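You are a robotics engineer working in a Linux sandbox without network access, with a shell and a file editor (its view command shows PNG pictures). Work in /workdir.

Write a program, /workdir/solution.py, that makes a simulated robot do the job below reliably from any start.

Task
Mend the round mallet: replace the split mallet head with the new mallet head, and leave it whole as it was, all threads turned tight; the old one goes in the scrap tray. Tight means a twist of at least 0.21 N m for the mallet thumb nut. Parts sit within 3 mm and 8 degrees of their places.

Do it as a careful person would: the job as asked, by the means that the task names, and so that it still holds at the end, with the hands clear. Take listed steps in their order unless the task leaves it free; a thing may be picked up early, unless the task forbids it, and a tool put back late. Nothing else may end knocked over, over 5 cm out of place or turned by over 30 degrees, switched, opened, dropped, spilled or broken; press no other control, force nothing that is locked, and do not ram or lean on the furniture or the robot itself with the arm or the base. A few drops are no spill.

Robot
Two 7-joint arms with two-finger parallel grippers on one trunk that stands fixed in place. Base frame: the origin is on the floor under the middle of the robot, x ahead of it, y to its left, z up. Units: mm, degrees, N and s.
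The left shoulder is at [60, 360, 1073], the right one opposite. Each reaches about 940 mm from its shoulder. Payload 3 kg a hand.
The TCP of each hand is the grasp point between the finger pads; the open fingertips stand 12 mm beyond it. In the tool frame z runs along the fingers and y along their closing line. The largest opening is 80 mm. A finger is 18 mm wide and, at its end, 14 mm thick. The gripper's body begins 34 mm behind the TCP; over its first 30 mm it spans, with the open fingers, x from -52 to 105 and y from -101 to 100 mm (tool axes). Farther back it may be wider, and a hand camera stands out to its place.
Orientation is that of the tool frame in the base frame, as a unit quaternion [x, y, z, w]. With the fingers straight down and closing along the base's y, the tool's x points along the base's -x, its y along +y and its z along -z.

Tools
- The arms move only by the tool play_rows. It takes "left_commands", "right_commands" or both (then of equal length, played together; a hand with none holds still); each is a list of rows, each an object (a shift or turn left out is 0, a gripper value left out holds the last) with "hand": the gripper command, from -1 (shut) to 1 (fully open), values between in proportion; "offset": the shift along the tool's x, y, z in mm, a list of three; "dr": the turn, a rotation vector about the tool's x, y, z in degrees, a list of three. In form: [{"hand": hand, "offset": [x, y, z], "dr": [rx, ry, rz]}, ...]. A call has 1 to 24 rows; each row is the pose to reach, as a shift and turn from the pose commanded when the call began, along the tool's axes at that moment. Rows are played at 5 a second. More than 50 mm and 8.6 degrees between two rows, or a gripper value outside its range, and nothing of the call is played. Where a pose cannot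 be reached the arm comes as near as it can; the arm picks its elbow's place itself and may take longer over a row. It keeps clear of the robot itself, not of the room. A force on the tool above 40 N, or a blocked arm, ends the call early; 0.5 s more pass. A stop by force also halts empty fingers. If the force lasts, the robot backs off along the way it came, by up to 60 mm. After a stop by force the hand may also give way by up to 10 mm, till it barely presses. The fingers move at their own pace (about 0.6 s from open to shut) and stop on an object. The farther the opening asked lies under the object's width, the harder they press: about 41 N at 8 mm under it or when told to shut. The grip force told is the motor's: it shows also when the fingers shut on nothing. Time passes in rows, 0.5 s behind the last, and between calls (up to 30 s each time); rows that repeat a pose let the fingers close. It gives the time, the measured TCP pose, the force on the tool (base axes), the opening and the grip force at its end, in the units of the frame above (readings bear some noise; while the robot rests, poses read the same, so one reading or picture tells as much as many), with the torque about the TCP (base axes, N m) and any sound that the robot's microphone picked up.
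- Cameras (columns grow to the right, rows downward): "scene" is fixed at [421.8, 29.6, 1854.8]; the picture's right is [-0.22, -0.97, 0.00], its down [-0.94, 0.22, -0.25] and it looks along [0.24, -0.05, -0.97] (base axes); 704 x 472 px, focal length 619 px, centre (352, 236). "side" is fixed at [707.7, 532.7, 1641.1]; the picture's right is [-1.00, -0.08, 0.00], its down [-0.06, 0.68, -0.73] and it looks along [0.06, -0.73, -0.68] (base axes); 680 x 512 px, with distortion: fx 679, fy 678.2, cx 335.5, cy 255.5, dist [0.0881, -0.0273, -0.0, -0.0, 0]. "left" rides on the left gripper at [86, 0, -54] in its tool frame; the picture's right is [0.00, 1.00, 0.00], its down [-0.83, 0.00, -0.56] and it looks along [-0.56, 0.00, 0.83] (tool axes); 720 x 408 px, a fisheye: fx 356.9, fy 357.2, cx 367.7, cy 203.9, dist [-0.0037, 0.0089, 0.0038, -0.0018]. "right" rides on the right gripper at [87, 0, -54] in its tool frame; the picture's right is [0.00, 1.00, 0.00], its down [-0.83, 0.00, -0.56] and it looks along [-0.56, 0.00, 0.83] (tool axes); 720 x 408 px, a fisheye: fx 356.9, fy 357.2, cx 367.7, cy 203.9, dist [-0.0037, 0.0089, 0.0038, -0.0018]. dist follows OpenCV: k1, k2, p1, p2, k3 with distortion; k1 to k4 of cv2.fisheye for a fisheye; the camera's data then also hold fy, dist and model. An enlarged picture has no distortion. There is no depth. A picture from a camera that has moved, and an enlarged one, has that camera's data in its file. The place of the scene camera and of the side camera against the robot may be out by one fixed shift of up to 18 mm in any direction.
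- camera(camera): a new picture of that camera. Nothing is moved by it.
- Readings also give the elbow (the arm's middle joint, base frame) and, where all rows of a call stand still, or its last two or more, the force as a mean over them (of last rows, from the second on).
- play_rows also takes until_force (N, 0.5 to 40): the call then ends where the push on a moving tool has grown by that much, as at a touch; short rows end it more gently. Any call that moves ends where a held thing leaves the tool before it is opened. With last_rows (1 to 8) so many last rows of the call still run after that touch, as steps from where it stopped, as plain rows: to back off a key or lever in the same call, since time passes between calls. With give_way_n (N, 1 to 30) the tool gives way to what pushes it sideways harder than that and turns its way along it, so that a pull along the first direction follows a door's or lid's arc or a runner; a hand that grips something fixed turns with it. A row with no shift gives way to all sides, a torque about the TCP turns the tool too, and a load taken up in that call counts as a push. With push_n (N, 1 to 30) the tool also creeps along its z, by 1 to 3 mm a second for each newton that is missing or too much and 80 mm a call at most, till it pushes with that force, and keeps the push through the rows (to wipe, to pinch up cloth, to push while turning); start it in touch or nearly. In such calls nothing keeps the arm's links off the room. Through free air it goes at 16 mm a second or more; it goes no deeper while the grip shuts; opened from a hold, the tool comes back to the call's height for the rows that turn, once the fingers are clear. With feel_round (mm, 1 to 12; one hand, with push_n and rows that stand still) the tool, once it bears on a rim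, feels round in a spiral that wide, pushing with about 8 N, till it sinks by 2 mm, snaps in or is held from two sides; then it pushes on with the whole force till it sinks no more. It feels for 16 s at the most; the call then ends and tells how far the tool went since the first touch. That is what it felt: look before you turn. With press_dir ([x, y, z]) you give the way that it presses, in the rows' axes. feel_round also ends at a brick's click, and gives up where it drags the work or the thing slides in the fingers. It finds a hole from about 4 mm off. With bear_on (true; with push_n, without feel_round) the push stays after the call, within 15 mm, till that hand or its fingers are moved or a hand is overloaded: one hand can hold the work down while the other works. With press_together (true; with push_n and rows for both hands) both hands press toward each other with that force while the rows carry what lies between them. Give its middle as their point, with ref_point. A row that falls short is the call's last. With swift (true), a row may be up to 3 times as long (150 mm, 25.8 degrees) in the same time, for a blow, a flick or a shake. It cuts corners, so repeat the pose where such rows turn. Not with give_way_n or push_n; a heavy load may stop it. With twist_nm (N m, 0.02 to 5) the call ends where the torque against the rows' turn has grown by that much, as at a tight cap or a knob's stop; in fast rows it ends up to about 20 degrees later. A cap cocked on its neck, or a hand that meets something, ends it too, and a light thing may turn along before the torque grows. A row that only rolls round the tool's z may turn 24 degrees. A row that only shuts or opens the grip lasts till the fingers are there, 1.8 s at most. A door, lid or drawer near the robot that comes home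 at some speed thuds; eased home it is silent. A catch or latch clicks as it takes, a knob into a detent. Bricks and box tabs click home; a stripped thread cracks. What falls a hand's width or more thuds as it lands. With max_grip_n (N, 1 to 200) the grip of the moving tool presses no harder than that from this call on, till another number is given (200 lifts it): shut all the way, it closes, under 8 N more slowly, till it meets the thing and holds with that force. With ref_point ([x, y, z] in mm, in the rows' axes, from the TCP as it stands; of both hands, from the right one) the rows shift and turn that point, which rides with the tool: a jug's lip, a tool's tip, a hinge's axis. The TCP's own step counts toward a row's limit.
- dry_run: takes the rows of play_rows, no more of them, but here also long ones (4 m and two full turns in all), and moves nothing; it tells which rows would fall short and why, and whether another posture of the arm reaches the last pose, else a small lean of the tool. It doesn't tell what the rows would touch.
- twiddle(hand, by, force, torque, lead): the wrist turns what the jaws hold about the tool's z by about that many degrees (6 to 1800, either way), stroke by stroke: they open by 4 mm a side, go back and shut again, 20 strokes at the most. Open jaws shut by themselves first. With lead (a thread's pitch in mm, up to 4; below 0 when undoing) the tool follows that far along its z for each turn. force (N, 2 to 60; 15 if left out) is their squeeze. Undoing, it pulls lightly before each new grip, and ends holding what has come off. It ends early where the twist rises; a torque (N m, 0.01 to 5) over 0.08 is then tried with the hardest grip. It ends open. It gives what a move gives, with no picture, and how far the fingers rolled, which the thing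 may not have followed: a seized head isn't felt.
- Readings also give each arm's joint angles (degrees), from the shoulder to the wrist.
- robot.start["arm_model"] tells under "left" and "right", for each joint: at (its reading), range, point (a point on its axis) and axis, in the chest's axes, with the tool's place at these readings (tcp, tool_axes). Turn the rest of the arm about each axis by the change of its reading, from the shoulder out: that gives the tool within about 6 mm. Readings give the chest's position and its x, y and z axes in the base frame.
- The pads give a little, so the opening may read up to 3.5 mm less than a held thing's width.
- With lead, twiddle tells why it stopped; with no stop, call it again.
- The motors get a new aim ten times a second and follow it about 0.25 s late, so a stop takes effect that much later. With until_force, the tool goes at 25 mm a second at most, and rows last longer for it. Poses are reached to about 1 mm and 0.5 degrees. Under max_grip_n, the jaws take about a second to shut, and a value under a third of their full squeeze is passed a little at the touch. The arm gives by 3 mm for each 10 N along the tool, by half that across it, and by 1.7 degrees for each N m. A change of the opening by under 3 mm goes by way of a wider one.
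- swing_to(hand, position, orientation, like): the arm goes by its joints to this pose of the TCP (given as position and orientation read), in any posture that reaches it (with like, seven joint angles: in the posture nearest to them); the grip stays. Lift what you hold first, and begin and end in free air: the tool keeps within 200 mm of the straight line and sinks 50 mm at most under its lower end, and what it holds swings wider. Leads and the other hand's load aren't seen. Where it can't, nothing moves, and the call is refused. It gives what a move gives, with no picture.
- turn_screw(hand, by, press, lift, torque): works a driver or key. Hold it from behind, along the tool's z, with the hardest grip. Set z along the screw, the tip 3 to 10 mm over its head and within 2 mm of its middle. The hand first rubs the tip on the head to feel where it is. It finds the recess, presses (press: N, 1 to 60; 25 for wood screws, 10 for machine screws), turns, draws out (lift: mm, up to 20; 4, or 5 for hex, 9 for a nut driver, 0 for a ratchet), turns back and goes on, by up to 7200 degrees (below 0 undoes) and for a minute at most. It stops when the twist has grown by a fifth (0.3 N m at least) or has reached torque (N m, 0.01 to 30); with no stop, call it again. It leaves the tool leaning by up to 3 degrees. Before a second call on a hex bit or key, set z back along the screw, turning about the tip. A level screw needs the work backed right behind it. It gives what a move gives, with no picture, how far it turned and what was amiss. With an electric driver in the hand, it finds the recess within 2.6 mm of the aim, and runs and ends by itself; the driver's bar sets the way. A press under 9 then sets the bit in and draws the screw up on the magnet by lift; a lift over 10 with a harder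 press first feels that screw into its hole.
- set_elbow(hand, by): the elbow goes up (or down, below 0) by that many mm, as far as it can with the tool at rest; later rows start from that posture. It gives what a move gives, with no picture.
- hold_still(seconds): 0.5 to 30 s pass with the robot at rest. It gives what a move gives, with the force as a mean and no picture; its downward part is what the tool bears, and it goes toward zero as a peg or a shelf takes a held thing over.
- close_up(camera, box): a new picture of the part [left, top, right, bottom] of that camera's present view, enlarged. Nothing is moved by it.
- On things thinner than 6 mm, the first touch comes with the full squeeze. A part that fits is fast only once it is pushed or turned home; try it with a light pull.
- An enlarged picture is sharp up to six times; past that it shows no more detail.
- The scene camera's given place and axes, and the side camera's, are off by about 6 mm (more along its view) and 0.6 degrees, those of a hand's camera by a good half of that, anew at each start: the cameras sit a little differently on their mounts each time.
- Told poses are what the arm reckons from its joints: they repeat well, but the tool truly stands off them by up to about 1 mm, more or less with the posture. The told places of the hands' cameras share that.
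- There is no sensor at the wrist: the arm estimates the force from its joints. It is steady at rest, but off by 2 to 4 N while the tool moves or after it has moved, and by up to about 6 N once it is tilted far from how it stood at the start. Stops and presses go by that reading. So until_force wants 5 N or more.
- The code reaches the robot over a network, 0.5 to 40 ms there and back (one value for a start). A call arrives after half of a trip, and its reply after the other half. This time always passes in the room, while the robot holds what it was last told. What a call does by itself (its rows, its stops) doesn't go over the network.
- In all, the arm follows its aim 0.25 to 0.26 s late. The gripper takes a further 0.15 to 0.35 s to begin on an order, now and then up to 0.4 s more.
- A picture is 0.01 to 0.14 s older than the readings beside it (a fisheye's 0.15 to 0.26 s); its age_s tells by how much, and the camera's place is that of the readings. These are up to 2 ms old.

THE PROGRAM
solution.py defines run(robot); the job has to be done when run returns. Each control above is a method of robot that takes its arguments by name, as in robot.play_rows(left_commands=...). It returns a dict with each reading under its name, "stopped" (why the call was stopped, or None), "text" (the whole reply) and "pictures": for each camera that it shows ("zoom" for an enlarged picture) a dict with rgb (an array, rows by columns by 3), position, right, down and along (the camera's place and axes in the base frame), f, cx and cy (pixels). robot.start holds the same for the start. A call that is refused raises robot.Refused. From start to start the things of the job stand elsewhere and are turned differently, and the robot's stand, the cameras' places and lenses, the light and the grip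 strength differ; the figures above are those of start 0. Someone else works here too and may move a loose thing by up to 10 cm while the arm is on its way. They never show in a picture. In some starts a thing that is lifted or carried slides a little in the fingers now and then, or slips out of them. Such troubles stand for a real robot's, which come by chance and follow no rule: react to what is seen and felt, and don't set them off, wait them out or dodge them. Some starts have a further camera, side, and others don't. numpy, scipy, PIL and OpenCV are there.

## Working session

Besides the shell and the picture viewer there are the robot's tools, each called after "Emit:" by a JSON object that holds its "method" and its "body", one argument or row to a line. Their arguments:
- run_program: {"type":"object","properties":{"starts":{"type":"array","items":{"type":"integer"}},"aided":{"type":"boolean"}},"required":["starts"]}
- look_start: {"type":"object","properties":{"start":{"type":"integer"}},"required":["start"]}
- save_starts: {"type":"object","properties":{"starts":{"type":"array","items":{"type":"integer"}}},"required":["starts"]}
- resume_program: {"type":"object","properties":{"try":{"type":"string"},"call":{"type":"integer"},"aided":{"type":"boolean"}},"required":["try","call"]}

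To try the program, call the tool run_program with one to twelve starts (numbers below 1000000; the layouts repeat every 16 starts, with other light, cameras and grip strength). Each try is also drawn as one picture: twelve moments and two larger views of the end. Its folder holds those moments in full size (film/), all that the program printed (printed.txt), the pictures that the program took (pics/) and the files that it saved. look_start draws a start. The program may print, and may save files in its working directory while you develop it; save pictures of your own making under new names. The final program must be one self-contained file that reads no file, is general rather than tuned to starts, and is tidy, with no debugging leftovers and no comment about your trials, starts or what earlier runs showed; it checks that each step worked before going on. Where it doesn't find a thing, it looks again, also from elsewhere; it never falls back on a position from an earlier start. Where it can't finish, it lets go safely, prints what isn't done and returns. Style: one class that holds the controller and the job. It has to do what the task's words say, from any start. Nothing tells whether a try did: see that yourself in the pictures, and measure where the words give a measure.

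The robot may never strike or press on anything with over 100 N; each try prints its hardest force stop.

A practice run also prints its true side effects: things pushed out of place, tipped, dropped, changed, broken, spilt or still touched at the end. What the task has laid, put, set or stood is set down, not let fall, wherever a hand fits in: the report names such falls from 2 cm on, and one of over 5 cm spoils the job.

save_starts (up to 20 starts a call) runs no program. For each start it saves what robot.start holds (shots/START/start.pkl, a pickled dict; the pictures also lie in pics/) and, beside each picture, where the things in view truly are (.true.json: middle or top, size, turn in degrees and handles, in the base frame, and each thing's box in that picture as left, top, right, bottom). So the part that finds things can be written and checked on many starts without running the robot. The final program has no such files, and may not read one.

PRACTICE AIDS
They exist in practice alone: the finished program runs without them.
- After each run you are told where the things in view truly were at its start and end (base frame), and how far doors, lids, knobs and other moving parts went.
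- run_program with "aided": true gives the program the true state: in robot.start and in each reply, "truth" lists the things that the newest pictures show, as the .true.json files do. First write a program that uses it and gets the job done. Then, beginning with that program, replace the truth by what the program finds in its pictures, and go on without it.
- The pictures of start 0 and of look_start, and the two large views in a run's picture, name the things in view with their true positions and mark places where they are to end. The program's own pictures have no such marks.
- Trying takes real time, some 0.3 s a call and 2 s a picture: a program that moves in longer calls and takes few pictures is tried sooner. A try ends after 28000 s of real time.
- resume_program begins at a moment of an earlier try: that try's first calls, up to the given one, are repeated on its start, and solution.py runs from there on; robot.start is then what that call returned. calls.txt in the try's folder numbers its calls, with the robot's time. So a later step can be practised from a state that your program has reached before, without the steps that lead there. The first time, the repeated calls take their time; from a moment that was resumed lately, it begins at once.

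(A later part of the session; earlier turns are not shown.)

```bash
cd /workdir && sed -n 420,900p src/b_job.py
```

```text
            heights = self.collar[2] + np.array([-25, 0, 25])
            collar = self.spot_mallet(self.picture(hand), heights, apart(MAP, self.collar) < 80)
            if collar is None:
                raise RuntimeError("the hand's camera does not find the mallet")
            self.collar = collar
        self.travel(self.collar, axes, opening=80)
        one = self.sight_mallet()
        self.roll(-180 * SENSE[hand])
        self.go(self.highest(self.collar, axes), rotation(180 * UP) @ axes)
        other, axes = self.sight_mallet(), self.pose()[1]
        collar = (one + other) / 2
        touch = collar + (HEIGHT["handle"] + FINGERTIP) * UP + 6 * axes[:, 1]
        self.go(touch + 18 * UP, opening=0)
        if self.feel_to(touch - 18 * UP, axes, step=1.8) is None:
            raise RuntimeError("the stud is not felt where it is seen")
        collar[2] = self.pose()[0][2] - FINGERTIP - HEIGHT["handle"]
        self.offset[hand] = (collar - other) @ axes
        self.collar, self.bench = collar, collar[2] - BENCH_BELOW_COLLAR
        self.touched[hand] = collar[2]
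        self.rise()

    # Planning

    def obstacles(self, without=None):
        """Points on all that stands on the bench, apart from one part."""
        base = np.append(self.collar[:2], self.bench)
        columns = [(base, BLOCK_RADIUS, BLOCK_HEIGHT), (base, RADIUS["handle"], BENCH_BELOW_COLLAR),
                   (base, 8, BENCH_BELOW_COLLAR + HEIGHT["handle"])]
        columns += [(base, RADIUS[part], BENCH_BELOW_COLLAR + SEAT[part] + HEIGHT[part]) for part in self.mounted[1:]]
        columns += [(foot, RADIUS[part], HEIGHT[part]) for part, (foot, _) in self.loose.items() if part != without]
        return np.vstack([*(column(*c) for c in columns), tray_points(*self.tray), self.clutter])

    def in_tray(self, foot):
        if self.tray is None:
            return False
        middle, yaw = self.tray
        return (np.abs((foot - middle) @ rotation(yaw * UP))[:2] < np.array(TRAY_SIZE[:2]) / 2 - 15).all()

    def places(self, part, goal):
        """Where a part's foot may go, as (cost, foot)."""
        if goal == "mallet":
            return [(0, self.collar + SEAT[part] * UP)]
        if goal == "tray":
            floor = self.tray[0] + TRAY_FLOOR * UP
            return [(0, floor)] + [(8, foot) for foot in ring(floor, 12, 8)]
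        cells, room = MAP[::10, ::10].reshape(-1, 2), self.room[::10, ::10].ravel()
        space = np.minimum(room, cdist(cells, self.obstacles(part)[:, :2]).min(1)) - RADIUS[part]
        cost = 0.04 * apart(cells, self.collar) + 0.8 * np.maximum(65 - space, 0)
        return [(cost[k], np.append(cells[k], self.bench)) for k in np.argsort(cost) if space[k] > 25]

    def stance(self, hand, part, axis, upright, places, limit=np.inf):
        """The best of some places to hold a part at, and the tool's axes there: (cost, foot, axes)."""
        shoulder, best = self.shoulder[hand], (limit, None, None)
        points, present = self.obstacles(part), self.state[hand + "_joint angles"][6]
        for place_cost, foot in places:
            at_mallet = apart(foot, self.collar) < 10
            tcp, bearing = grasp_point(part, foot, axis, upright), bearing_of(foot - shoulder)
            hover = np.append(tcp[:2], self.collar[2] + 145 + GRIP[part][0]) if at_mallet else tcp + 50 * UP
            if place_cost >= best[0] or np.linalg.norm(tcp - shoulder) > FULL_STRETCH + WRIST_OFFSET + TOOL_LENGTH:
                continue
            near, joints = points[apart(points, tcp) < 350], EASY_ROLLS
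            if lies(axis):
                joint = (SENSE[hand] * (bearing - bearing_of(axis)) - ROLL_RANGE[0]) % 360 + ROLL_RANGE[0]
                joints = [joint] if joint < ROLL_RANGE[1] and abs(upright[0]) < 0.3 else []
            for cost, joint in sorted((place_cost + 0.03 * (abs(j - present) + abs(j + 40)), j) for j in joints):
                if cost >= best[0]:
                    break
                axes = tool_axes(bearing - SENSE[hand] * joint, upright)
                stretch = np.linalg.norm(wrist_of(shoulder, hover, axes)[0] - shoulder)
                cost += 0.4 * max(stretch - 665, 0) if stretch < FULL_STRETCH else np.inf
                if cost < best[0] and not at_mallet:
                    gap = clearance(shoulder, tcp, axes, OPENING[part], near, self.bench)
                    cost += max(28 - gap, 0) + 4 * max(12 - gap, 0) if gap > 1 else np.inf
                if cost < best[0]:
                    best = (cost, foot, axes)
        return best

    def plan(self, part, foot, axis, goal):
        """The hand, and its axes, that can best take a part from here and also bring it to its goal."""
        places, best = self.places(part, goal), (np.inf, None, None)
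        for lean in (0, -8, 8, -15, 15, -22, 22, -30, 30):
            upright = rotation([0, -lean, 0]) @ -UP
            for hand in SENSE:
                cost = 0.8 * abs(lean) + 8 * (hand != self.hand) + 6 * (hand not in self.touched)
                cost, _, axes = self.stance(hand, part, axis, upright, [(cost, foot)], best[0])
                if axes is not None and axis[2] > 0.6:
                    cost += self.stance(hand, part, UP, upright, places, min(best[0] - cost + 1, 200))[0]
                if cost < best[0]:
                    best = (cost, hand, axes)
        if best[1] is None:
            raise RuntimeError(f"no hand can get at the {part}")
        return best[1:]

    # Handling the parts

    def where(self, part):
        """A part's foot and axis."""
        return self.loose.get(part) or (self.collar + (SEAT[part] + self.raised) * UP, UP)

    def approach(self, part, goal):
        """Bring an open hand over a part, and see that the part is where the hand is aimed."""
        for _ in range(6):
            foot, axis = self.where(part)
            hand, axes = self.plan(part, foot, axis, goal)
            if axis[2] < 0.6 and other_hand(hand) not in self.touched:
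                self.use(other_hand(hand))
            self.use(hand)
            self.travel(grasp_point(part, foot, axis, UP @ axes), axes, opening=OPENING[part])
            if part in self.mounted:
                if self.see_top(part):
                    return
                break
            elif not self.look_round():
                self.go(grasp_point(part, *self.where(part), UP @ axes) + 42 * UP, axes, step=20)
                if not self.see_loose(part):
                    break
                if apart(self.where(part)[0], foot) < 6 and self.where(part)[1] @ axis > 0.98:
                    return
        raise RuntimeError(f"the {part} is not where it was")

    def topple(self, part):
        """Push a flat part that stands on its edge over onto its foot."""
        foot, axis = self.where(part)
        tcp, axes = foot + (RADIUS[part] / 2 + FINGERTIP) * UP, self.pose()[1]
        self.go(tcp + 32 * axis + 30 * UP, opening=0)
        self.reach(tcp + 32 * axis, axes)
        self.feel_to(tcp - 10 * axis, axes, step=5)

    def pick(self, part, goal):
        self.approach(part, goal)
        foot, axis = self.where(part)
        if lies(axis) and HEIGHT[part] < RADIUS[part]:
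            self.topple(part)
            raise RuntimeError(f"the {part} stood on its edge")
        axes = self.pose()[1]
        tcp = grasp_point(part, foot, axis, UP @ axes)
        self.go(tcp + 28 * UP if part in self.loose else np.append(tcp[:2], self.collar[2] + 116), axes)
        self.reach(tcp, axes)
        self.grip(0)
        if part in self.loose:
            self.take_up(part, foot, axis)
        elif not self.lift_off(part):
            raise RuntimeError(f"the {part} sticks to the handle")

    def lift_off(self, part):
        """Lift the gripped top part a little; puts it back and gives False if the mallet comes along."""
        tcp, axes = self.pose()
        lift = HEIGHT[part] / 2
        self.go(tcp + lift * UP, step=lift / 3, within=4)
        pic = self.mallet_picture()
        stayed, came = (fit(pic, solid(self.mounted[:-1]), self.collar + z * UP, shift=1.5) for z in (0, lift - 1))
        if (came if came[2] > stayed[2] + 0.06 else stayed)[0][2] > self.collar[2] + lift / 2:
            self.feel_to(tcp, axes)
            return False
        self.take_up(part, self.where(part)[0] + self.pose()[0] - tcp, UP)
        return True

    def take_up(self, part, foot, axis):
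        """Note that the shut fingers hold a part in this pose."""
        if not self.holds(part):
            raise RuntimeError(f"the fingers did not get the {part}")
        tcp, axes = self.pose()
        self.load = (part, (foot - tcp) @ axes, axis @ axes)
        self.forget(part)
        self.lost, self.misses = None, []

    def forget(self, part):
        self.loose.pop(part, None)
        if part in self.mounted:
            self.mounted.remove(part)
            self.raised = 0.0

    def hand_over(self):
        """Pass a load that is held by its side or its foot to the other hand, which takes it by its top."""
        giver, taker, part = self.hand, other_hand(self.hand), self.load[0]
        across = np.array([0, np.sign(self.shoulder[taker][1]), 0])
        meeting = np.array([self.collar[0] + 50, 0, self.collar[2] + 250])
        self.travel(meeting - 40 * across, tool_axes(bearing_of(across)))
        upright_pose = self.pose()
        axes = frame(-UP, across)
        axes = turn_between(axes @ self.load[2], across) @ axes
        try:
            self.go(meeting - axes @ self.load[1], axes)
            self.see_load(self.picture(giver, column(meeting - 45 * UP, HEIGHT[part] + 20, 90)))
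            self.take_over(taker, -UP if "head" in part else np.array([-1.0, 0, 0]))
        finally:
            tcp, axes = upright_pose
            self.go(tcp, axes if self.hand == giver else tool_axes(0), within=20)

    def take_over(self, taker, camera_side):
        """Grip what the hand at work holds out; whichever hand then is empty goes to its rest pose."""
        giver, load = self.hand, self.load
        tcp, axes = self.pose()
        part, foot, axis = load[0], tcp + axes @ load[1], axes @ load[2]
        tcp, axes = foot + (GRIP[part][0] + 1.5 + FINGERTIP) * axis, frame(camera_side, -axis)
        self.hand, self.load = taker, None
        try:
            self.go(tcp + 110 * axis, axes, opening=OPENING[part])
            self.go(tcp + 30 * axis, axes, step=20)
            self.reach(tcp, axes)
            self.grip(0)
            self.take_up(part, foot, axis)
        finally:
            self.hand, holder = (giver, taker) if self.load else (taker, giver)
            self.load = self.load or load
            self.grip(OPENING[part])
            tcp, axes = self.pose()
            self.go(tcp - 80 * axes[:, 2], within=20, step=20)
            self.go(self.pose()[0], tool_axes(0), within=20)
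            self.retreat()
            self.hand = holder

    def holding_at(self, foot):
        """The pose near the present one that has the load upright with its foot here."""
        axes = self.pose()[1]
        axes = turn_between(axes @ self.load[2], UP) @ axes
        return foot - axes @ self.load[1], axes

    def carry(self, goal):
        """Bring the load over the best place at its goal; gives that place."""
        part, foot, upright = self.load
        for _ in range(4):
            _, place, axes = self.stance(self.hand, part, UP, upright, self.places(part, goal))
            if place is None:
                raise RuntimeError(f"the {part} cannot be brought to the {goal}")
            self.travel(place - axes @ foot, axes)
            if goal == "mallet":
                return place
            if not self.look_round():
                return place if goal == "bench" else min(
                    (spot for _, spot in self.places(part, goal)), key=lambda spot: apart(spot, place))
        raise RuntimeError("things do not stay in their places")

    def let_go(self):
        part, self.load = self.load[0], None
        self.grip(OPENING[part])

    def set_down(self, goal):
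        """Stand the load on the bench or in the tray."""
        part, place = self.load[0], self.carry(goal)
        self.go(*self.holding_at(place + 45 * UP), step=20)
        self.see_load(self.picture(self.hand, column(place + 42 * UP, RADIUS[part] + 10, HEIGHT[part] + 6)))
        self.go(*self.holding_at(place + 35 * UP))
        met = self.feel_to(*self.holding_at(place - 8 * UP))
        if met is None or met > 14:
            self.room[apart(MAP, place) < 40] = 0
            if goal == "tray":
                self.retreat()
                self.spot_tray(self.picture("scene"))
            raise RuntimeError(f"the {part} does not come to stand in its place")
        self.let_go()
        self.loose[part] = (place, UP)
        self.go(self.pose()[0] + 42 * UP, step=20)
        if not self.see_loose(part) or goal == "tray" and not self.in_tray(self.loose[part][0]):
            raise RuntimeError(f"the {part} does not stand where it was put")

    def line_up(self):
        """Hold the load upright over the stud and measure both; gives the collar as the stud's tip has it."""
        for _ in range(3):
            self.go(*self.holding_at(self.collar + (HEIGHT["handle"] + 24) * UP))
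            pic = self.mallet_picture()
            self.see_load(pic)
            if (self.pose()[1] @ self.load[2])[2] > np.cos(np.radians(1.5)):
                break
        if self.load[0] != "new head":
            self.collar = self.see_mallet(pic, self.mounted)
        if self.load[0] in ("washer", "nut"):
            return fit(pic, STUD_TIP, self.collar, shift=(1, 1, 0))[0]
        return self.collar

    def slide_on(self):
        """Slide the load down the handle: to its seat, or the nut to where the thread begins."""
        part = self.load[0]
        lift = THREAD if part == "nut" else 0.0
        self.carry("mallet")
        for ahead, aside in AIMS:
            aim = self.line_up() + rotation(bearing_of(-self.pose()[1][:, 0]) * UP) @ [ahead, aside, 0]
            for gap in (14, 5):
                self.go(*self.holding_at(aim + (HEIGHT["handle"] + gap) * UP))
            if (self.feel_to(*self.holding_at(aim + (SEAT[part] + lift - 4) * UP)) or 0) < 7.5:
                break
            self.rise()
        else:
            raise RuntimeError(f"the {part} catches on its way down")
        self.let_go()
        self.mounted.append(part)
        self.raised = lift
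        self.rise()
        if not self.see_top(part) or abs(self.raised - lift) > SEAT_PLAY:
            raise RuntimeError(f"the {part} does not sit as it should")

    def recover(self, part):
        """After a step that failed: get clear, and find the part again unless it is still held."""
        if self.load and self.holds():
            return self.rise()
        self.load = None
        if self.hand:
            self.grip(min(80, max(OPENING[part], self.reading("gripper_width"))))
            self.rise()
        if part in self.mounted or self.hand and apart(self.pose()[0], self.collar) < 100:
            self.over_mallet()
            if self.see_top(part, range(0, HEIGHT["handle"] - SEAT[part] + 4, 5)):
                self.loose.pop(part, None)
                return
        if part in self.loose:
            self.misses.append(under(part, *self.loose[part]))
        self.forget(part)
        self.lost = part
        self.survey(part)

    def transfer(self, part, goal):
        """Bring a part to the bench, the tray or the mallet, trying again after a mishap."""
        def attempt():
            if part == "nut" and part in self.mounted:
                self.unscrew()
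            elif not self.load:
                self.pick(part, goal)
            if self.load[2][2] > -0.7:
                self.hand_over()
            if self.stance(self.hand, part, UP, self.load[2], self.places(part, goal))[1] is None:
                self.set_down("bench")
                self.pick(part, goal)
            if goal == "mallet":
                self.slide_on()
            else:
                self.set_down(goal)

        self.persist(attempt, lambda: self.recover(part), tries=6)

    @staticmethod
    def persist(attempt, recover, tries):
        for _ in range(tries - 1):
            try:
                return attempt()
            except RuntimeError as mishap:
                print(f"Trying again: {mishap}.")
                recover()
        return attempt()

    # The thread

    def face_nut(self):
        self.over_mallet()
        if not self.see_top("nut"):
            raise RuntimeError("the nut is not seen on the mallet")

    def grasp_nut(self, joint):
        """Put the open fingers round the nut, with the last joint at this angle."""
        self.roll(self.roll_to(joint), opening=40)
        tcp = grasp_point("nut", *self.where("nut"), -UP)
        axes = tool_axes(bearing_of(-self.pose()[1][:, 0]))
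        if self.pose()[0][2] > tcp[2] + 10:
            self.go(tcp + 20 * UP, axes)
            self.reach(tcp, axes)
        else:
            self.go(tcp, axes)

    def stroke(self, way, most=360):
        """Take a new hold and turn the nut as far as the wrist goes: way 1 tightens, -1 undoes."""
        begin, end = ROLL_RANGE[::way * SENSE[self.hand]]
        self.grasp_nut(begin)
        angle = np.clip(self.roll_to(end), -most, most)
        stopped = self.roll(angle, opening=0, press=1.2 if way > 0 else 0)
        if stopped or not self.holds("nut"):
            raise RuntimeError(stopped or "the fingers do not hold the nut")
        self.raised = np.clip(self.raised - angle / 360 * PITCH, 0, THREAD)

    def unscrew(self):
        """Turn the nut off its thread; ends holding it."""
        self.face_nut()
        needed = int((THREAD - self.raised) / PITCH * 360 / np.ptp(ROLL_RANGE)) + 1
        for count in range(1, needed + 8):
            self.stroke(-1)
            if count >= needed and self.lift_off("nut"):
                return
        raise RuntimeError("the nut does not come off")

    def is_tight(self):
        """Take a new hold and turn the nut slowly; gives whether the twist rises far enough."""
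        self.grasp_nut(np.mean(ROLL_RANGE))
        self.grip(0)
        return bool(self.roll(40, step=2, twist_nm=TIGHT + TWIST_NOISE))

    def tighten(self):
        """Turn the nut down its whole thread, and on till the fingers slip, which limits the twist."""
        self.face_nut()
        self.raised, tight = THREAD, False
        for _ in range(14):
            self.stroke(1, most=self.raised / PITCH * 360 + 120)
            tight = self.raised == 0 and self.is_tight() and self.is_tight()
            if tight:
                break
        self.grip(48)
        self.rise()
        if not self.see_top("nut", range(0, 10, 3)) or self.raised > SEAT_PLAY:
            raise RuntimeError("the nut does not sit on the washer")
        if not tight:
            raise RuntimeError("the nut does not get tight")

    def fasten(self):
        """Screw the nut on; if it runs wrong, it is taken off and put on anew."""
        def attempt():
            self.transfer("nut", "mallet")
            self.tighten()

        self.persist(attempt, lambda: self.recover("nut"), tries=3)

    # The job

    def find_mallet(self):
        for hand in SENSE:
            self.switch_to(hand)
        for pic in self.views():
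            self.collar = self.spot_mallet(pic, self.shoulder["left"][2] + np.arange(-260, 40, 30))
            if self.collar is not None:
                break
        else:
            raise RuntimeError("the mallet is nowhere to be seen")
        first_sight = self.collar
        self.use()
        if pic["camera"] == "scene":
            self.offset["scene"] += self.collar - first_sight

    def find_others(self):
        self.park()
        scene = self.picture("scene")
        covered = self.map_bench(scene)
        if not any(map(self.spot_tray, self.views())):
            raise RuntimeError("the tray is nowhere to be seen")
        self.survey("new head")
        self.map_clutter(scene, covered)

    def check_tray(self):
        """See that the split head still stands in the tray, and put it back if not."""
        self.survey("split head")
        self.spot_tray(self.picture("scene"))
        if not self.in_tray(self.loose["split head"][0]):
            self.transfer("split head", "tray")

    def put_aside(self):
        """Stand what is still held on the bench, or else on whatever is under it, and open the hand."""
        if self.load and self.holds():
            with suppress(RuntimeError):
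                self.set_down("bench")
        if self.load and self.holds():
            with suppress(RuntimeError):
                self.feel_to(*self.holding_at(np.append(self.pose()[0][:2], self.bench - 8)), step=4)
        if self.load:
            self.let_go()
        elif self.hand:
            self.grip(max(self.reading("gripper_width"), 62))

    def mend(self):
        steps = [("find the mallet", partial(self.persist, self.find_mallet, self.park, 3)),
                 ("find the tray and the new head", partial(self.persist, self.find_others, self.park, 2))]
        steps += [(f"take the {part} off", partial(self.transfer, part, "bench")) for part in ("nut", "washer", "hoop")]
        steps += [("put the split head in the tray", partial(self.transfer, "split head", "tray"))]
        steps += [(f"put the {part} on", partial(self.transfer, part, "mallet")) for part in ("new head", "hoop", "washer")]
        steps += [("screw the nut tight", self.fasten), ("check the tray", self.check_tray)]
        try:
            while steps:
                steps[0][1]()
                steps.pop(0)
            print("Done: the mallet has its new head and a tight nut, and the split head is in the tray.")
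        except (RuntimeError, self.robot.Refused) as trouble:
            print(f"Stopped: {trouble}. Not done: {', '.join(name for name, _ in steps)}.")
            with suppress(RuntimeError, self.robot.Refused):
                self.put_aside()
        with suppress(RuntimeError, self.robot.Refused):
            self.park()


def run(robot):
    MalletRepair(robot).mend()
```

```bash
cd /workdir && cat src/z_trace.py src/y_near.py src/y_drop.py; cat dev/ed.py; ls runs | tail -30
```

```text
# ---- development trace
import time as _time, functools as _ft
_log = open("trace.txt", "w"); _n = [0]; _job = [None]; _depth = [0]
np.set_printoptions(precision=1, suppress=True, linewidth=250)
def _p(*a):
    print("%6.1f" % _job[0].state["time_s"], " " * _depth[0], *a, file=_log, flush=True)
def _s(v):
    if isinstance(v, dict): return "pic"
    if isinstance(v, np.ndarray): return str(v) if v.size < 4 else ("yaw%.0f/lean%.1f" % (bearing_of(-v[:, 0]), np.degrees(np.arccos(min(1, -v[2, 2])))) if v.shape == (3, 3) else "arr")
    if isinstance(v, (tuple, list)): return "(" + ",".join(_s(x) for x in v[:4]) + ")"
    return "%.2f" % v if isinstance(v, float) else str(v)
_fit = fit
def fit(pic, shape, foot, axis=UP, shift=3.0, tilt=0.0):
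    f, a, e = _fit(pic, shape, foot, axis, shift, tilt)
    _p("fit#%d" % pic["n"], len(shape), f, "d", f - foot, *(("tilt", np.degrees(a[:2])) if tilt else ()), "e%.2f" % e)
    im = pic.setdefault("draw", pic["rgb"][:, :, ::-1].copy()); A = turn_between(UP, a)
    for u in project(pic, f + outline(shape, (pic["position"] - f) @ A)[0][:, 2] @ A.T):
        if np.abs(u).max() < 5000: cv2.circle(im, (int(u[0]), int(u[1])), 2, (0, 255, 0), -1)
    cv2.imwrite("f%03d.jpg" % pic["n"], im, [1, 80])
    return f, a, e
def _wrap(name):
    old = getattr(MalletRepair, name)
    def new(self, *a, **k):
        _job[0] = self; _p(">", name, *map(_s, a)); _depth[0] += 1; t = _time.process_time()
        try: r = old(self, *a, **k)
        except Exception as e:
            _p("!!", name, repr(e)); raise
        finally: _depth[0] -= 1
        if r is not None: _p("<", name, _s(r), *(["cpu%.1f" % (_time.process_time() - t)] if _time.process_time() - t > 1 else []))
        return r
    setattr(MalletRepair, name, new)
for _m in "calibrate spot_mallet see_top look_round plan pick carry set_down slide_on recover transfer unscrew lift_off check_tray put_aside tighten is_tight stroke survey feel_to hand_over take_over look_at".split(): _wrap(_m)
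_see_top = MalletRepair.see_top
def _st(self, *a, **k):
    r = _see_top(self, *a, **k); _p("   raised %.2f" % self.raised, "collar", self.collar); return r
MalletRepair.see_top = _st
_play = MalletRepair.play
def _play2(self, rows, opening=None, **k):
    _job[0] = self; r = _play(self, rows, opening, **k); st = self.state; h = self.hand
    extra = [l[:140] for l in st["text"].split("\n") if not l.startswith(("left", "right", "chest", "time_s", "stops so", "hardest", "stopped in row")) or l.startswith("stopped") and "as was asked" not in l]
    if k or r or extra or len(rows) == 1 and opening is not None or abs(st[h + "_joint angles"][2]) > 90:
        _p(" play", h[0], len(rows), k or "", np.array(st[h + "_position"]), "F", np.array(st[h + "_force"]), "Tz", st[h + "_torque"][2], "w", st[h + "_gripper_width"], "g", st[h + "_finger_force"], "q", np.round(st[h + "_joint angles"]).astype(int), extra or "")
    return r
MalletRepair.play = _play2
class _Spy:
    def __init__(s, r): s.r = r; s.truth = None; s.calls = 0
    def __getattr__(s, n):
        f = getattr(s.r, n)
        if n not in ("camera", "close_up", "play_rows", "set_elbow", "swing_to"): return f
        def g(**k):
            rep = f(**k); s.calls += 1
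            if n in ("camera", "close_up"): s.truth = rep.get("truth")
            elif n != "play_rows": _p(" ", n, np.round(rep[k["hand"] + "_joint angles"]).astype(int))
            return rep
        return g
_pic = MalletRepair.picture
def _pic2(self, camera, around=None):
    _job[0] = self; p = _pic(self, camera, around); _n[0] += 1; p["n"] = _n[0]
    T = [(t["name"][:3] + t["name"].split()[-1][:3], t["centre"][:2], t["foot_top_z"][0], *([t["tilt"]] if t["tilt"] else [])) for t in self.robot.truth or [] if any(w in t["name"] for w in ("head", "hoop", "washer", "nut", "handle")) and "foot_top_z" in t]
    _p("pic#%d" % _n[0], "call", self.robot.calls, camera, "zoom" if around is not None else "wide", str(T).replace(".0", "").replace("'", "").replace(", ", ",") if T and around is not None else "")
    if around is None: cv2.imwrite("f%03d.jpg" % _n[0], p["rgb"][:, :, ::-1], [1, 85])
    return p
MalletRepair.picture = _pic2
import pickle as _pk
_tr = MalletRepair.transfer
def _tr2(self, *a):
    d = {k: v for k, v in self.__dict__.items() if k not in ("robot", "state")}
    d["lens"] = {c: dict(p, rgb=np.zeros(p["rgb"].shape[:2] + (0,))) for c, p in self.lens.items()}
    d["room"] = self.room.astype(np.float16)
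    _pk.dump(d, open("state%03d.pkl" % self.robot.calls, "wb")); _p("STATE", self.robot.calls)
    return _tr(self, *a)
MalletRepair.transfer = _tr2
_run = run
def run(robot):
    try: _run(_Spy(robot))
    except Exception as e:
        import traceback; traceback.print_exc(file=_log); print("CRASH", repr(e))
    j = _job[0]
    _p("END", {k: v for k, v in j.offset.items()}, j.collar, j.loose, j.tray)

# ---- development: let parts fall near the mallet
_dropped = set(); _rng = [None]
_ca = MalletRepair.carry
def _ca2(self, goal):
    part, foot, upright = self.load
    if _rng[0] is None: _rng[0] = np.random.default_rng(int(abs(self.first_pose["left"][0] @ [7, 13, 29]) * 10) + _SEED)
    rng = _rng[0]; key = (part, goal == "mallet")
    if key in _dropped or rng.random() > _SHARE.get(part, 0.5):
        _dropped.add(key); return _ca(self, goal)
    _dropped.add(key)
    _, place, axes = self.stance(self.hand, part, UP, upright, self.places(part, goal))
    self.rise(); tcp, now = self.pose()
    other = tcp if goal == "mallet" else place
    way = unit((other - self.collar) * [1, 1, 0])
    if apart(other, self.collar) < 20: way = np.array([0, np.sign(self.shoulder[self.hand][1]), 0.0])
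    over = self.holding_at(np.append(self.collar[:2], (tcp + now @ foot)[2]))[0]
    kind = rng.choice(["still", "move"], p=[0.35, 0.65])
    if kind == "still":
        if goal == "mallet": self.travel(place - axes @ foot, axes)
        self.go(self.pose()[0] + np.append(rng.normal(0, 1.2, 2), 0)); self.play([{}, {}, {}], 80)
    else:
        if goal == "mallet":
            self.travel(over + 144 * way, now); k = rng.integers(0, 3); way = -way
        else:
            k = -1
        R = self.pose()[1]; d = rng.uniform(0, 0.35)
        rows = [{}] * 2 + [{"offset": (36 * min(i + 1, 4) * way @ R).tolist()} for i in range(6)]
        k = 2 + k + (rng.integers(0, 2) if k < 0 else 0)
        self.play([dict(r, hand=1.0) if i >= k else r for i, r in enumerate(rows)])
    self.play([{}, {}, {}, {}, {}], 80)
    self.robot.camera(camera=self.hand); T = {x["name"]: x for x in self.robot.truth}
    self.robot.camera(camera="scene"); T.update({x["name"]: x for x in self.robot.truth})
    t = [x for n, x in T.items() if all(w in n for w in part.split())]
    print("DROP", part, goal, kind, "call", self.robot.calls, *(("r %.0f z %.0f tilt %s" % (apart(t[0]["centre"], self.collar), t[0]["centre"][2] - 850, t[0]["tilt"]),) if t else ()))
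    raise RuntimeError("drop")
MalletRepair.carry = _ca2
_SEED = 0; _SHARE = {"nut": 0.45, "washer": 0.6, "hoop": 0.7, "split head": 0.7, "new head": 1}

# ---- development: let parts fall on purpose
_dropped = set()
def _drop(self):
    part = self.load[0]; _dropped.add(part)
    s = self.shoulder[self.hand]
    cells, room = MAP[::10, ::10].reshape(-1, 2), self.room[::10, ::10].ravel()
    space = np.minimum(room, cdist(cells, self.obstacles()[:, :2]).min(1)) - 0.3 * np.maximum(apart(cells, s) - 720, 0)
    place = np.append(cells[space.argmax()], self.collar[2] + 175)
    b = bearing_of(place - s); axes = tool_axes(b + 180)
    self.travel(place, axes, within=8); self.go(place, axes, within=8)
    side = rotation(b * UP)[:, 1]
    try: self.go(place, rotation(-_TILT * side) @ axes, within=30)
    except RuntimeError as e: _p("tilt", e)
    self.play([{}, {}, {}, {}], 80); _p("DROPPED", part, place)
    self.go(place, axes, within=30)
    raise RuntimeError("dropped on purpose")
_TILT = 105
_sd = MalletRepair.set_down
def _sd2(self, goal):
    if self.load[0] not in _dropped: _drop(self)
    return _sd(self, goal)
MalletRepair.set_down = _sd2
_so = MalletRepair.slide_on
def _so2(self):
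    if self.load[0] not in _dropped: _drop(self)
    return _so(self)
MalletRepair.slide_on = _so2
import re
class Ed:
    def __init__(s,p): s.p=p; s.s=open(p).read()
    def rep(s,a,b,n=1):
        assert s.s.count(a)>=1 and (n==0 or s.s.count(a)==n), (s.s.count(a), a)
        s.s=s.s.replace(a,b)
    def method(s,name,new):
        m=re.search(r"(    @staticmethod\n)?    def %s\(.*?(?=\n\n    def |\n\n    @|\n\n    # |\n\n\ndef )"%name,s.s,re.S)
        assert m,name
        s.s=s.s[:m.start()]+new.strip("\n")+s.s[m.end():] if new else s.s[:m.start()-2]+s.s[m.end():]
    def func(s,name,new):
        m=re.search(r"^def %s\(.*?(?=\n\n\n|\n\Z)"%name,s.s,re.S|re.M)
        assert m,name
        s.s=s.s[:m.start()]+new.strip("\n")+s.s[m.end():]
    def save(s): open(s.p,'w').write(s.s)
020_start106
020_start107
020_start108
020_start109
020_start110
020_start111
021_start109
022_start109
023_start109
024_start103
024_start104
024_start107
024_start109
025_start107
025_start111
026_start111
027_start108
027_start111
028_start112
028_start113
028_start114
028_start115
028_start116
028_start117
028_start118
028_start119
028_start120
028_start121
028_start122
028_start123
```

```bash
cd /workdir && for k in 112 113 114 115 116 117 118 119 120 121 122 123; do echo "== $k"; cat runs/028_start$k/printed.txt | cut -c1-220; done; ls runs/028_start115
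```

```text
== 112
DROP washer bench move call 91 r 2 z 194 tilt 0
Trying again: drop.
Trying again: no hand can get at the washer.
DROP hoop bench still call 160 r 2 z 181 tilt 0
Trying again: drop.
DROP new head mallet move call 220 r 739 z 28 tilt 82
Trying again: drop.
Stopped: the new head is nowhere to be seen. Not done: put the new head on, put the hoop on, put the washer on, screw the nut tight, check the tray.
== 113
DROP washer bench still call 82 r 2 z 194 tilt 0
Trying again: drop.
DROP hoop bench still call 128 r 1 z 181 tilt 0
Trying again: drop.
DROP split head tray move call 165 r 300 z 36 tilt 0
Trying again: drop.
Trying again: no hand can get at the split head.
Trying again: no hand can get at the split head.
Trying again: no hand can get at the split head.
Trying again: no hand can get at the split head.
Stopped: no hand can get at the split head. Not done: put the split head in the tray, put the new head on, put the hoop on, put the washer on, screw the nut tight, check the tray.
== 114
DROP washer bench move call 79 r 222 z 6 tilt 0
Trying again: drop.
DROP hoop bench still call 134 r 1 z 181 tilt 0
Trying again: drop.
DROP split head tray move call 172 r 0 z 152 tilt 0
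Trying again: drop.
Trying again: no hand can get at the split head.
Trying again: no hand can get at the split head.
Trying again: no hand can get at the split head.
Trying again: no hand can get at the split head.
Stopped: no hand can get at the split head. Not done: put the split head in the tray, put the new head on, put the hoop on, put the washer on, screw the nut tight, check the tray.
== 115
DROP nut bench still call 60 r 108 z 7 tilt 180
Trying again: drop.
DROP hoop bench move call 143 r 1 z 181 tilt 0
Trying again: drop.
Stopped: the hoop is nowhere to be seen. Not done: take the hoop off, put the split head in the tray, put the new head on, put the hoop on, put the washer on, screw the nut tight, check the tray.
== 116
DROP nut bench move call 59 r 70 z 9 tilt 15
Trying again: drop.
Trying again: stopped in row 5 (right hand): the held thing left the tool; the commanded pose is now the measured one.
Trying again: the nut is not where it was.
Trying again: the nut is not where it was.
Trying again: no hand can get at the nut.
Stopped: the nut is not where it was. Not done: take the nut off, take the washer off, take the hoop off, put the split head in the tray, put the new head on, put the hoop on, put the washer on, screw the nut tight, chec
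== 117
DROP new head mallet move call 148 r 96 z 28 tilt 88
Trying again: drop.
Trying again: no hand can get at the new head.
Trying again: no hand can get at the new head.
Trying again: the new head is not where it was.
Trying again: no hand can get at the new head.
Stopped: no hand can get at the new head. Not done: put the new head on, put the hoop on, put the washer on, screw the nut tight, check the tray.
== 118
DROP hoop bench still call 99 r 1 z 181 tilt 0
Trying again: drop.
DROP new head mallet move call 152 r 452 z 28 tilt 85
Trying again: drop.
Trying again: no hand can get at the new head.
Trying again: no hand can get at the new head.
Trying again: no hand can get at the new head.
Trying again: no hand can get at the new head.
Stopped: no hand can get at the new head. Not done: put the new head on, put the hoop on, put the washer on, screw the nut tight, check the tray.
== 119
DROP new head mallet move call 155 r 470 z -794 tilt 143
Trying again: drop.
Stopped: the new head is nowhere to be seen. Not done: put the new head on, put the hoop on, put the washer on, screw the nut tight, check the tray.
== 120
DROP washer bench move call 94 r 1 z 194 tilt 0
Trying again: drop.
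Trying again: no hand can get at the washer.
Trying again: no hand can get at the washer.
DROP hoop bench move call 184 r 0 z 181 tilt 0
Trying again: drop.
Stopped: the hoop is nowhere to be seen. Not done: take the hoop off, put the split head in the tray, put the new head on, put the hoop on, put the washer on, screw the nut tight, check the tray.
== 121
DROP nut bench move call 63 r 65 z 7 tilt 180
Trying again: drop.
DROP washer bench move call 127 r 1 z 194 tilt 0
Trying again: drop.
Trying again: no hand can get at the washer.
Trying again: no hand can get at the washer.
DROP hoop bench still call 206 r 2 z 181 tilt 0
Trying again: drop.
DROP split head tray move call 244 r 237 z 28 tilt 85
Trying again: drop.
Trying again: no hand can get at the split head.
Trying again: no hand can get at the split head.
Trying again: no hand can get at the split head.
Trying again: no hand can get at the split head.
Stopped: no hand can get at the split head. Not done: put the split head in the tray, put the new head on, put the hoop on, put the washer on, screw the nut tight, check the tray.
== 122
DROP nut bench still call 63 r 108 z 7 tilt 0
Trying again: drop.
DROP washer bench move call 99 r 103 z 6 tilt 0
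Trying again: drop.
Trying again: stopped in row 1 (left hand): the held thing left the tool; the commanded pose is now the measured one.
Trying again: stopped in row 9 (left hand): the held thing left the tool; the commanded pose is now the measured one.
DROP split head tray still call 188 r 1 z 152 tilt 0
Trying again: drop.
DROP new head mallet move call 222 r 182 z 40 tilt 180
Trying again: drop.
Trying again: the new head is not in the fingers as it should be.
Stopped: the new head is nowhere to be seen. Not done: put the new head on, put the hoop on, put the washer on, screw the nut tight, check the tray.
== 123
Trying again: stopped in row 4 (left hand): the held thing left the tool; the commanded pose is now the measured one.
DROP hoop bench move call 115 r 1 z 181 tilt 0
Trying again: drop.
Stopped: the hoop is nowhere to be seen. Not done: take the hoop off, put the split head in the tray, put the new head on, put the hoop on, put the washer on, screw the nut tight, check the tray.
calls.txt
f001.jpg
f002.jpg
f003.jpg
f004.jpg
f005.jpg
f006.jpg
f007.jpg
f008.jpg
f009.jpg
f010.jpg
f011.jpg
f012.jpg
f013.jpg
f014.jpg
f015.jpg
f016.jpg
f017.jpg
f018.jpg
f019.jpg
f020.jpg
f021.jpg
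f022.jpg
f023.jpg
f024.jpg
f025.jpg
f026.jpg
f027.jpg
f028.jpg
f029.jpg
f030.jpg
f031.jpg
f032.jpg
f033.jpg
f034.jpg
f035.jpg
f036.jpg
f037.jpg
film
film.png
pics
printed.txt
solution.py
state022.pkl
state110.pkl
state129.pkl
trace.txt
```

```bash
cd /workdir && cat dev/slips.py; cat dev/p1.py; python dev/slips.py 'runs/020_*' | head -60
```

```text
import re,sys,glob,numpy as np
key={'nut':'malnut','washer':'crowas','hoop':'brahoo','split head':'splhea','new head':'newhea'}
for d in sorted(sum((glob.glob(a) for a in sys.argv[1:]),[])):
    try: L=open(d+'/trace.txt').read().split('\n')
    except OSError: continue
    M=[re.search(r'malhan,\[([-\d]+),([-\d]+)',l) for l in L]; M=[m for m in M if m]
    if not M: continue
    M=np.array(M[0].groups(),float); tr=''
    for i,l in enumerate(L):
        if '> transfer' in l: tr=l.split('transfer ')[1]
        if '> recover' in l:
            part=l.split('recover ')[1].strip(); why=[x for x in L[i-4:i] if '!!' in x]
            pos=[re.search(r'\[ *([-\d.]+) +([-\d.]+) +([-\d.]+) *\] F',x) for x in L[i:i+3]]; pos=[p for p in pos if p]
            p=np.array(pos[0].groups(),float) if pos else np.zeros(3)
            land=[re.search(key[part]+r',\[([-\d]+),([-\d]+)\],(\d+),?(\d*)',x) for x in L[i:i+80]]; land=[x for x in land if x]
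            s=''
            if land: q=np.array(land[0].groups()[:2],float); s='lands %3d from mallet, %3d from hand, z%s tilt %s'%(np.linalg.norm(q-M),np.linalg.norm(q-p[:2]),land[0][3],land[0][4] or 0)
            w=why[0].split('!! ')[1].replace("RuntimeError('",'').replace('; the commanded pose is now the measured one','')[:60] if why else ''
            print(d[5:],'%-18s'%tr,'hand %3d from mallet z%d'%(np.linalg.norm(p[:2]-M),p[2]),s,'|',w)
import sys,time,pickle,json
src=open('src/a_vision.py').read()+open('src/b_job.py').read(); exec(src)
np.set_printoptions(precision=0,suppress=True)
class R: pass
def setup(k):
    d=f'shots/{k}'; st=pickle.load(open(d+'/start.pkl','rb')); r=R(); r.start=st
    r.camera=lambda camera:{'pictures':st['pictures']}
    T={t['name']:t for c in st['pictures'] for t in json.load(open(f'{d}/pics/000_{c}.true.json'))['things']}
    j=MalletRepair(r); j.collar=np.array(T['mallet thumb nut']['centre'])-91*UP; j.bench=850.
    j.loose['new head']=(np.array(T['new mallet head']['centre'])-36*UP,UP); j.tray=(np.array(T['mallet scrap']['top'])-4*UP,T['mallet scrap']['yaw'])
    p=j.picture('scene'); br=likeness(p,'nut'); C=max((x for z in range(840,1100,40) for x in peaks(ring_scores(p,br,RINGS['mallet'],z),z,1,0.15)),key=lambda c:c[0])[1]
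    ray=unit(C+99*UP-p['position']); C=C+ray*(966-C[2])/ray[2]; C=fit(p,solid(j.mounted),C,shift=(4,4,1))[0]; j.offset['scene']=j.collar-C; p=j.picture('scene')
    j.map_clutter(p,j.map_bench(p))
    j.hand=min(SENSE,key=lambda s:apart(j.shoulder[s],j.collar)); j.touched={j.hand:966}
    return j,p
if __name__=='__main__':
  ims=[]
  for k in map(int,sys.argv[1:]):
    j,p=setup(k)
    im=np.clip(from_above(p,p['rgb'][:,:,::-1].copy(),850.),0,255); im[j.room<1]//=2
    cell=lambda q:tuple(int(v) for v in((q[:2]-MAP[0,0])/CELL)[::-1])
    for q in j.clutter: cv2.circle(im,cell(q),1,(0,0,255),-1)
    out=[]; t=time.time()
    for part,goal in [('nut','bench'),('washer','bench'),('hoop','bench'),('split head','tray'),('new head','mallet'),('hoop','mallet'),('washer','mallet'),('nut','mallet')]:
        foot,axis=j.where(part)
        try: h,axes=j.plan(part,foot,axis,goal)
        except RuntimeError as e: out.append(str(e)); break
        j.hand=h; j.touched[h]=966; up=UP@axes
        if goal!='mallet':
            j.mounted.remove(part); c,foot,axes=j.stance(h,part,UP,up,j.places(part,goal))
        tcp=grasp_point(part,foot,UP,up); gap=clearance(j.shoulder[h],tcp,axes,OPENING[part],j.obstacles(part),850.)
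        out.append('%s:%s l%d y%d g%d s%d'%(part[:2],h[0],np.degrees(np.arcsin(up[0])).round(),bearing_of(-axes[:,0]),gap,np.linalg.norm(wrist_of(j.shoulder[h],tcp,axes)[0]-j.shoulder[h])))
        if goal=='mallet': j.loose.pop(part); j.mounted.append(part)
        else: j.loose[part]=(foot,UP); cv2.circle(im,cell(foot),int(RADIUS[part]/CELL),(0,255,0),1)
    print(k,' | '.join(out[:5]+[o[:4] for o in out[5:]]),'%.1fs'%(time.time()-t)); ims.append(im[::-1,::-1])
  while len(ims)%4: ims.append(0*ims[0])
  cv2.imwrite('dev/o.png',np.vstack([np.hstack(ims[i:i+4]) for i in range(0,len(ims),4)]))
020_start101 hoop bench         hand 358 from mallet z1109 lands 357 from mallet,   0 from hand, z850 tilt 0 | set_down stopped in row 1 (left hand): the held thing left t
020_start103 hoop bench         hand 308 from mallet z1109 lands 184 from mallet, 123 from hand, z850 tilt 0 | carry stopped in row 11 (left hand): the held thing left the
020_start104 new head mallet    hand 147 from mallet z965 lands 133 from mallet,  72 from hand, z850 tilt 0 | pick the new head is not where it was')
020_start105 split head tray    hand   0 from mallet z1159 lands   1 from mallet,   1 from hand, z966 tilt 0 | carry stopped in row 6 (left hand): the held thing left the 
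020_start105 nut mallet         hand 133 from mallet z1007 lands 124 from mallet,  47 from hand, z850 tilt 180 | carry stopped in row 9 (right hand): the held thing left the
020_start106 hoop mallet        hand 370 from mallet z906 lands 285 from mallet,  87 from hand, z850 tilt 0 | pick the hoop is not where it was')
020_start109 nut bench          hand 134 from mallet z1110 lands 134 from mallet,   0 from hand, z850 tilt 0 | set_down stopped in row 1 (right hand): the held thing left 
020_start109 nut mallet         hand   0 from mallet z1111 lands   0 from mallet,   0 from hand, z1055 tilt 0 | tighten the nut does not sit on the washer')
020_start110 hoop mallet        hand 391 from mallet z906 lands 440 from mallet,  80 from hand, z850 tilt 0 | pick the hoop is not where it was')
```

```bash
cd /workdir && for d in runs/0*; do if [ -f $d/solution.py ] && ! grep -q "let parts fall\|on purpose\|_flip" $d/solution.py; then python dev/slips.py $d 2>/dev/null; fi; done | grep -v "^$" | cut -c1-190 | grep "left the\|left t\|not in the f\|head" | head -70
```

```text
011_start0 nut bench          hand 101 from mallet z1110 lands  77 from mallet,  24 from hand, z850 tilt 0 | carry stopped in row 17 (right hand): the held thing left th
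011_start24 nut bench          hand 119 from mallet z1109 lands 129 from mallet,  17 from hand, z850 tilt 180 | carry stopped in row 20 (right hand): the held thing left th
014_start24 nut bench          hand 210 from mallet z1111 lands 183 from mallet,  27 from hand, z850 tilt 0 | carry stopped in row 8 (right hand): the held thing left the
014_start24 split head tray    hand 620 from mallet z0 lands 401 from mallet, 746 from hand, z895 tilt 0 | carry the split head cannot be brought to the tray')
014_start24 split head tray    hand 620 from mallet z0 lands 393 from mallet, 750 from hand, z850 tilt 0 | carry the split head cannot be brought to the tray')
014_start24 split head tray    hand 400 from mallet z1028 lands 393 from mallet,  12 from hand, z850 tilt 0 | set_down stopped in row 9 (left hand): the held thing left t
014_start24 split head tray    hand 620 from mallet z0 lands 393 from mallet, 750 from hand, z850 tilt 0 | plan no hand can get at the split head')
014_start24 split head tray    hand 620 from mallet z0 lands 393 from mallet, 750 from hand, z850 tilt 0 | plan no hand can get at the split head')
```

```bash
cd /workdir && ls runs | awk -F_ '{print $1}' | uniq -c | tr '\n' ' '; echo; for d in runs/0*; do if [ -f $d/solution.py ] && ! grep -q "let parts fall\|on purpose\|_flip" $d/solution.py; then grep -H "left the tool\|left the fing" $d/printed.txt | cut -c1-100 | sed 's/printed.txt:Trying again: stopped in row//' ; fi; done | awk '{print $1}' | uniq -c; grep -c "let parts fall" runs/020_start101/solution.py; df -h /workdir | tail -1
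```

```text
      1 002       1 003       1 004       2 005       8 006       4 008       4 009       1 010       8 011       1 012       1 013       4 014       1 015       1 016       4 017       4 018       4 019      12 020       1 021       1 022       1 023       4 024       2 025       1 026       2 027      12 028 
      1 runs/005_start0/printed.txt:STOP
      1 runs/005_start0/printed.txt:up
      1 runs/011_start0/
      1 runs/011_start24/
      2 runs/014_start24/
0
/dev/vda        252G  5.0G   77G   7% /
```

```bash
cd /workdir && grep -H "left the" runs/0{06,08,09,11,14,20,24}*/printed.txt | cut -c1-170 | head -30; cat runs/020_start101/printed.txt; grep -l "let parts fall\|on purpose\|_flip" runs/*/solution.py | awk -F_ '{print $1}' | uniq | tr '\n' ' '
```

```text
runs/011_start0/printed.txt:Trying again: stopped in row 17 (right hand): the held thing left the tool; the commanded pose is now the measured one.
runs/011_start24/printed.txt:Trying again: stopped in row 20 (right hand): the held thing left the tool; the commanded pose is now the measured one.
runs/014_start24/printed.txt:Trying again: stopped in row 8 (right hand): the held thing left the tool; the commanded pose is now the measured one.
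runs/014_start24/printed.txt:Trying again: stopped in row 9 (left hand): the held thing left the tool; the commanded pose is now the measured one.
runs/020_start101/printed.txt:Trying again: stopped in row 1 (left hand): the held thing left the tool; the commanded pose is now the measured one.
runs/020_start103/printed.txt:Trying again: stopped in row 11 (left hand): the held thing left the tool; the commanded pose is now the measured one.
runs/020_start105/printed.txt:Trying again: stopped in row 6 (left hand): the held thing left the tool; the commanded pose is now the measured one.
runs/020_start105/printed.txt:Trying again: stopped in row 9 (right hand): the held thing left the tool; the commanded pose is now the measured one.
runs/020_start109/printed.txt:Trying again: stopped in row 1 (right hand): the held thing left the tool; the commanded pose is now the measured one.
runs/024_start103/printed.txt:Trying again: stopped in row 12 (left hand): the held thing left the tool; the commanded pose is now the measured one.
runs/024_start103/printed.txt:Trying again: stopped in row 14 (left hand): the held thing left the tool; the commanded pose is now the measured one.
runs/024_start103/printed.txt:Trying again: stopped in row 12 (left hand): the held thing left the tool; the commanded pose is now the measured one.
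runs/024_start109/printed.txt:Trying again: stopped in row 12 (left hand): the held thing left the tool; the commanded pose is now the measured one.
Trying again: stopped in row 1 (left hand): the held thing left the tool; the commanded pose is now the measured one.
Done: the mallet has its new head and a tight nut, and the split head is in the tray.
runs/017 runs/018 runs/019 runs/020 runs/024 runs/025 runs/027 runs/028 
```

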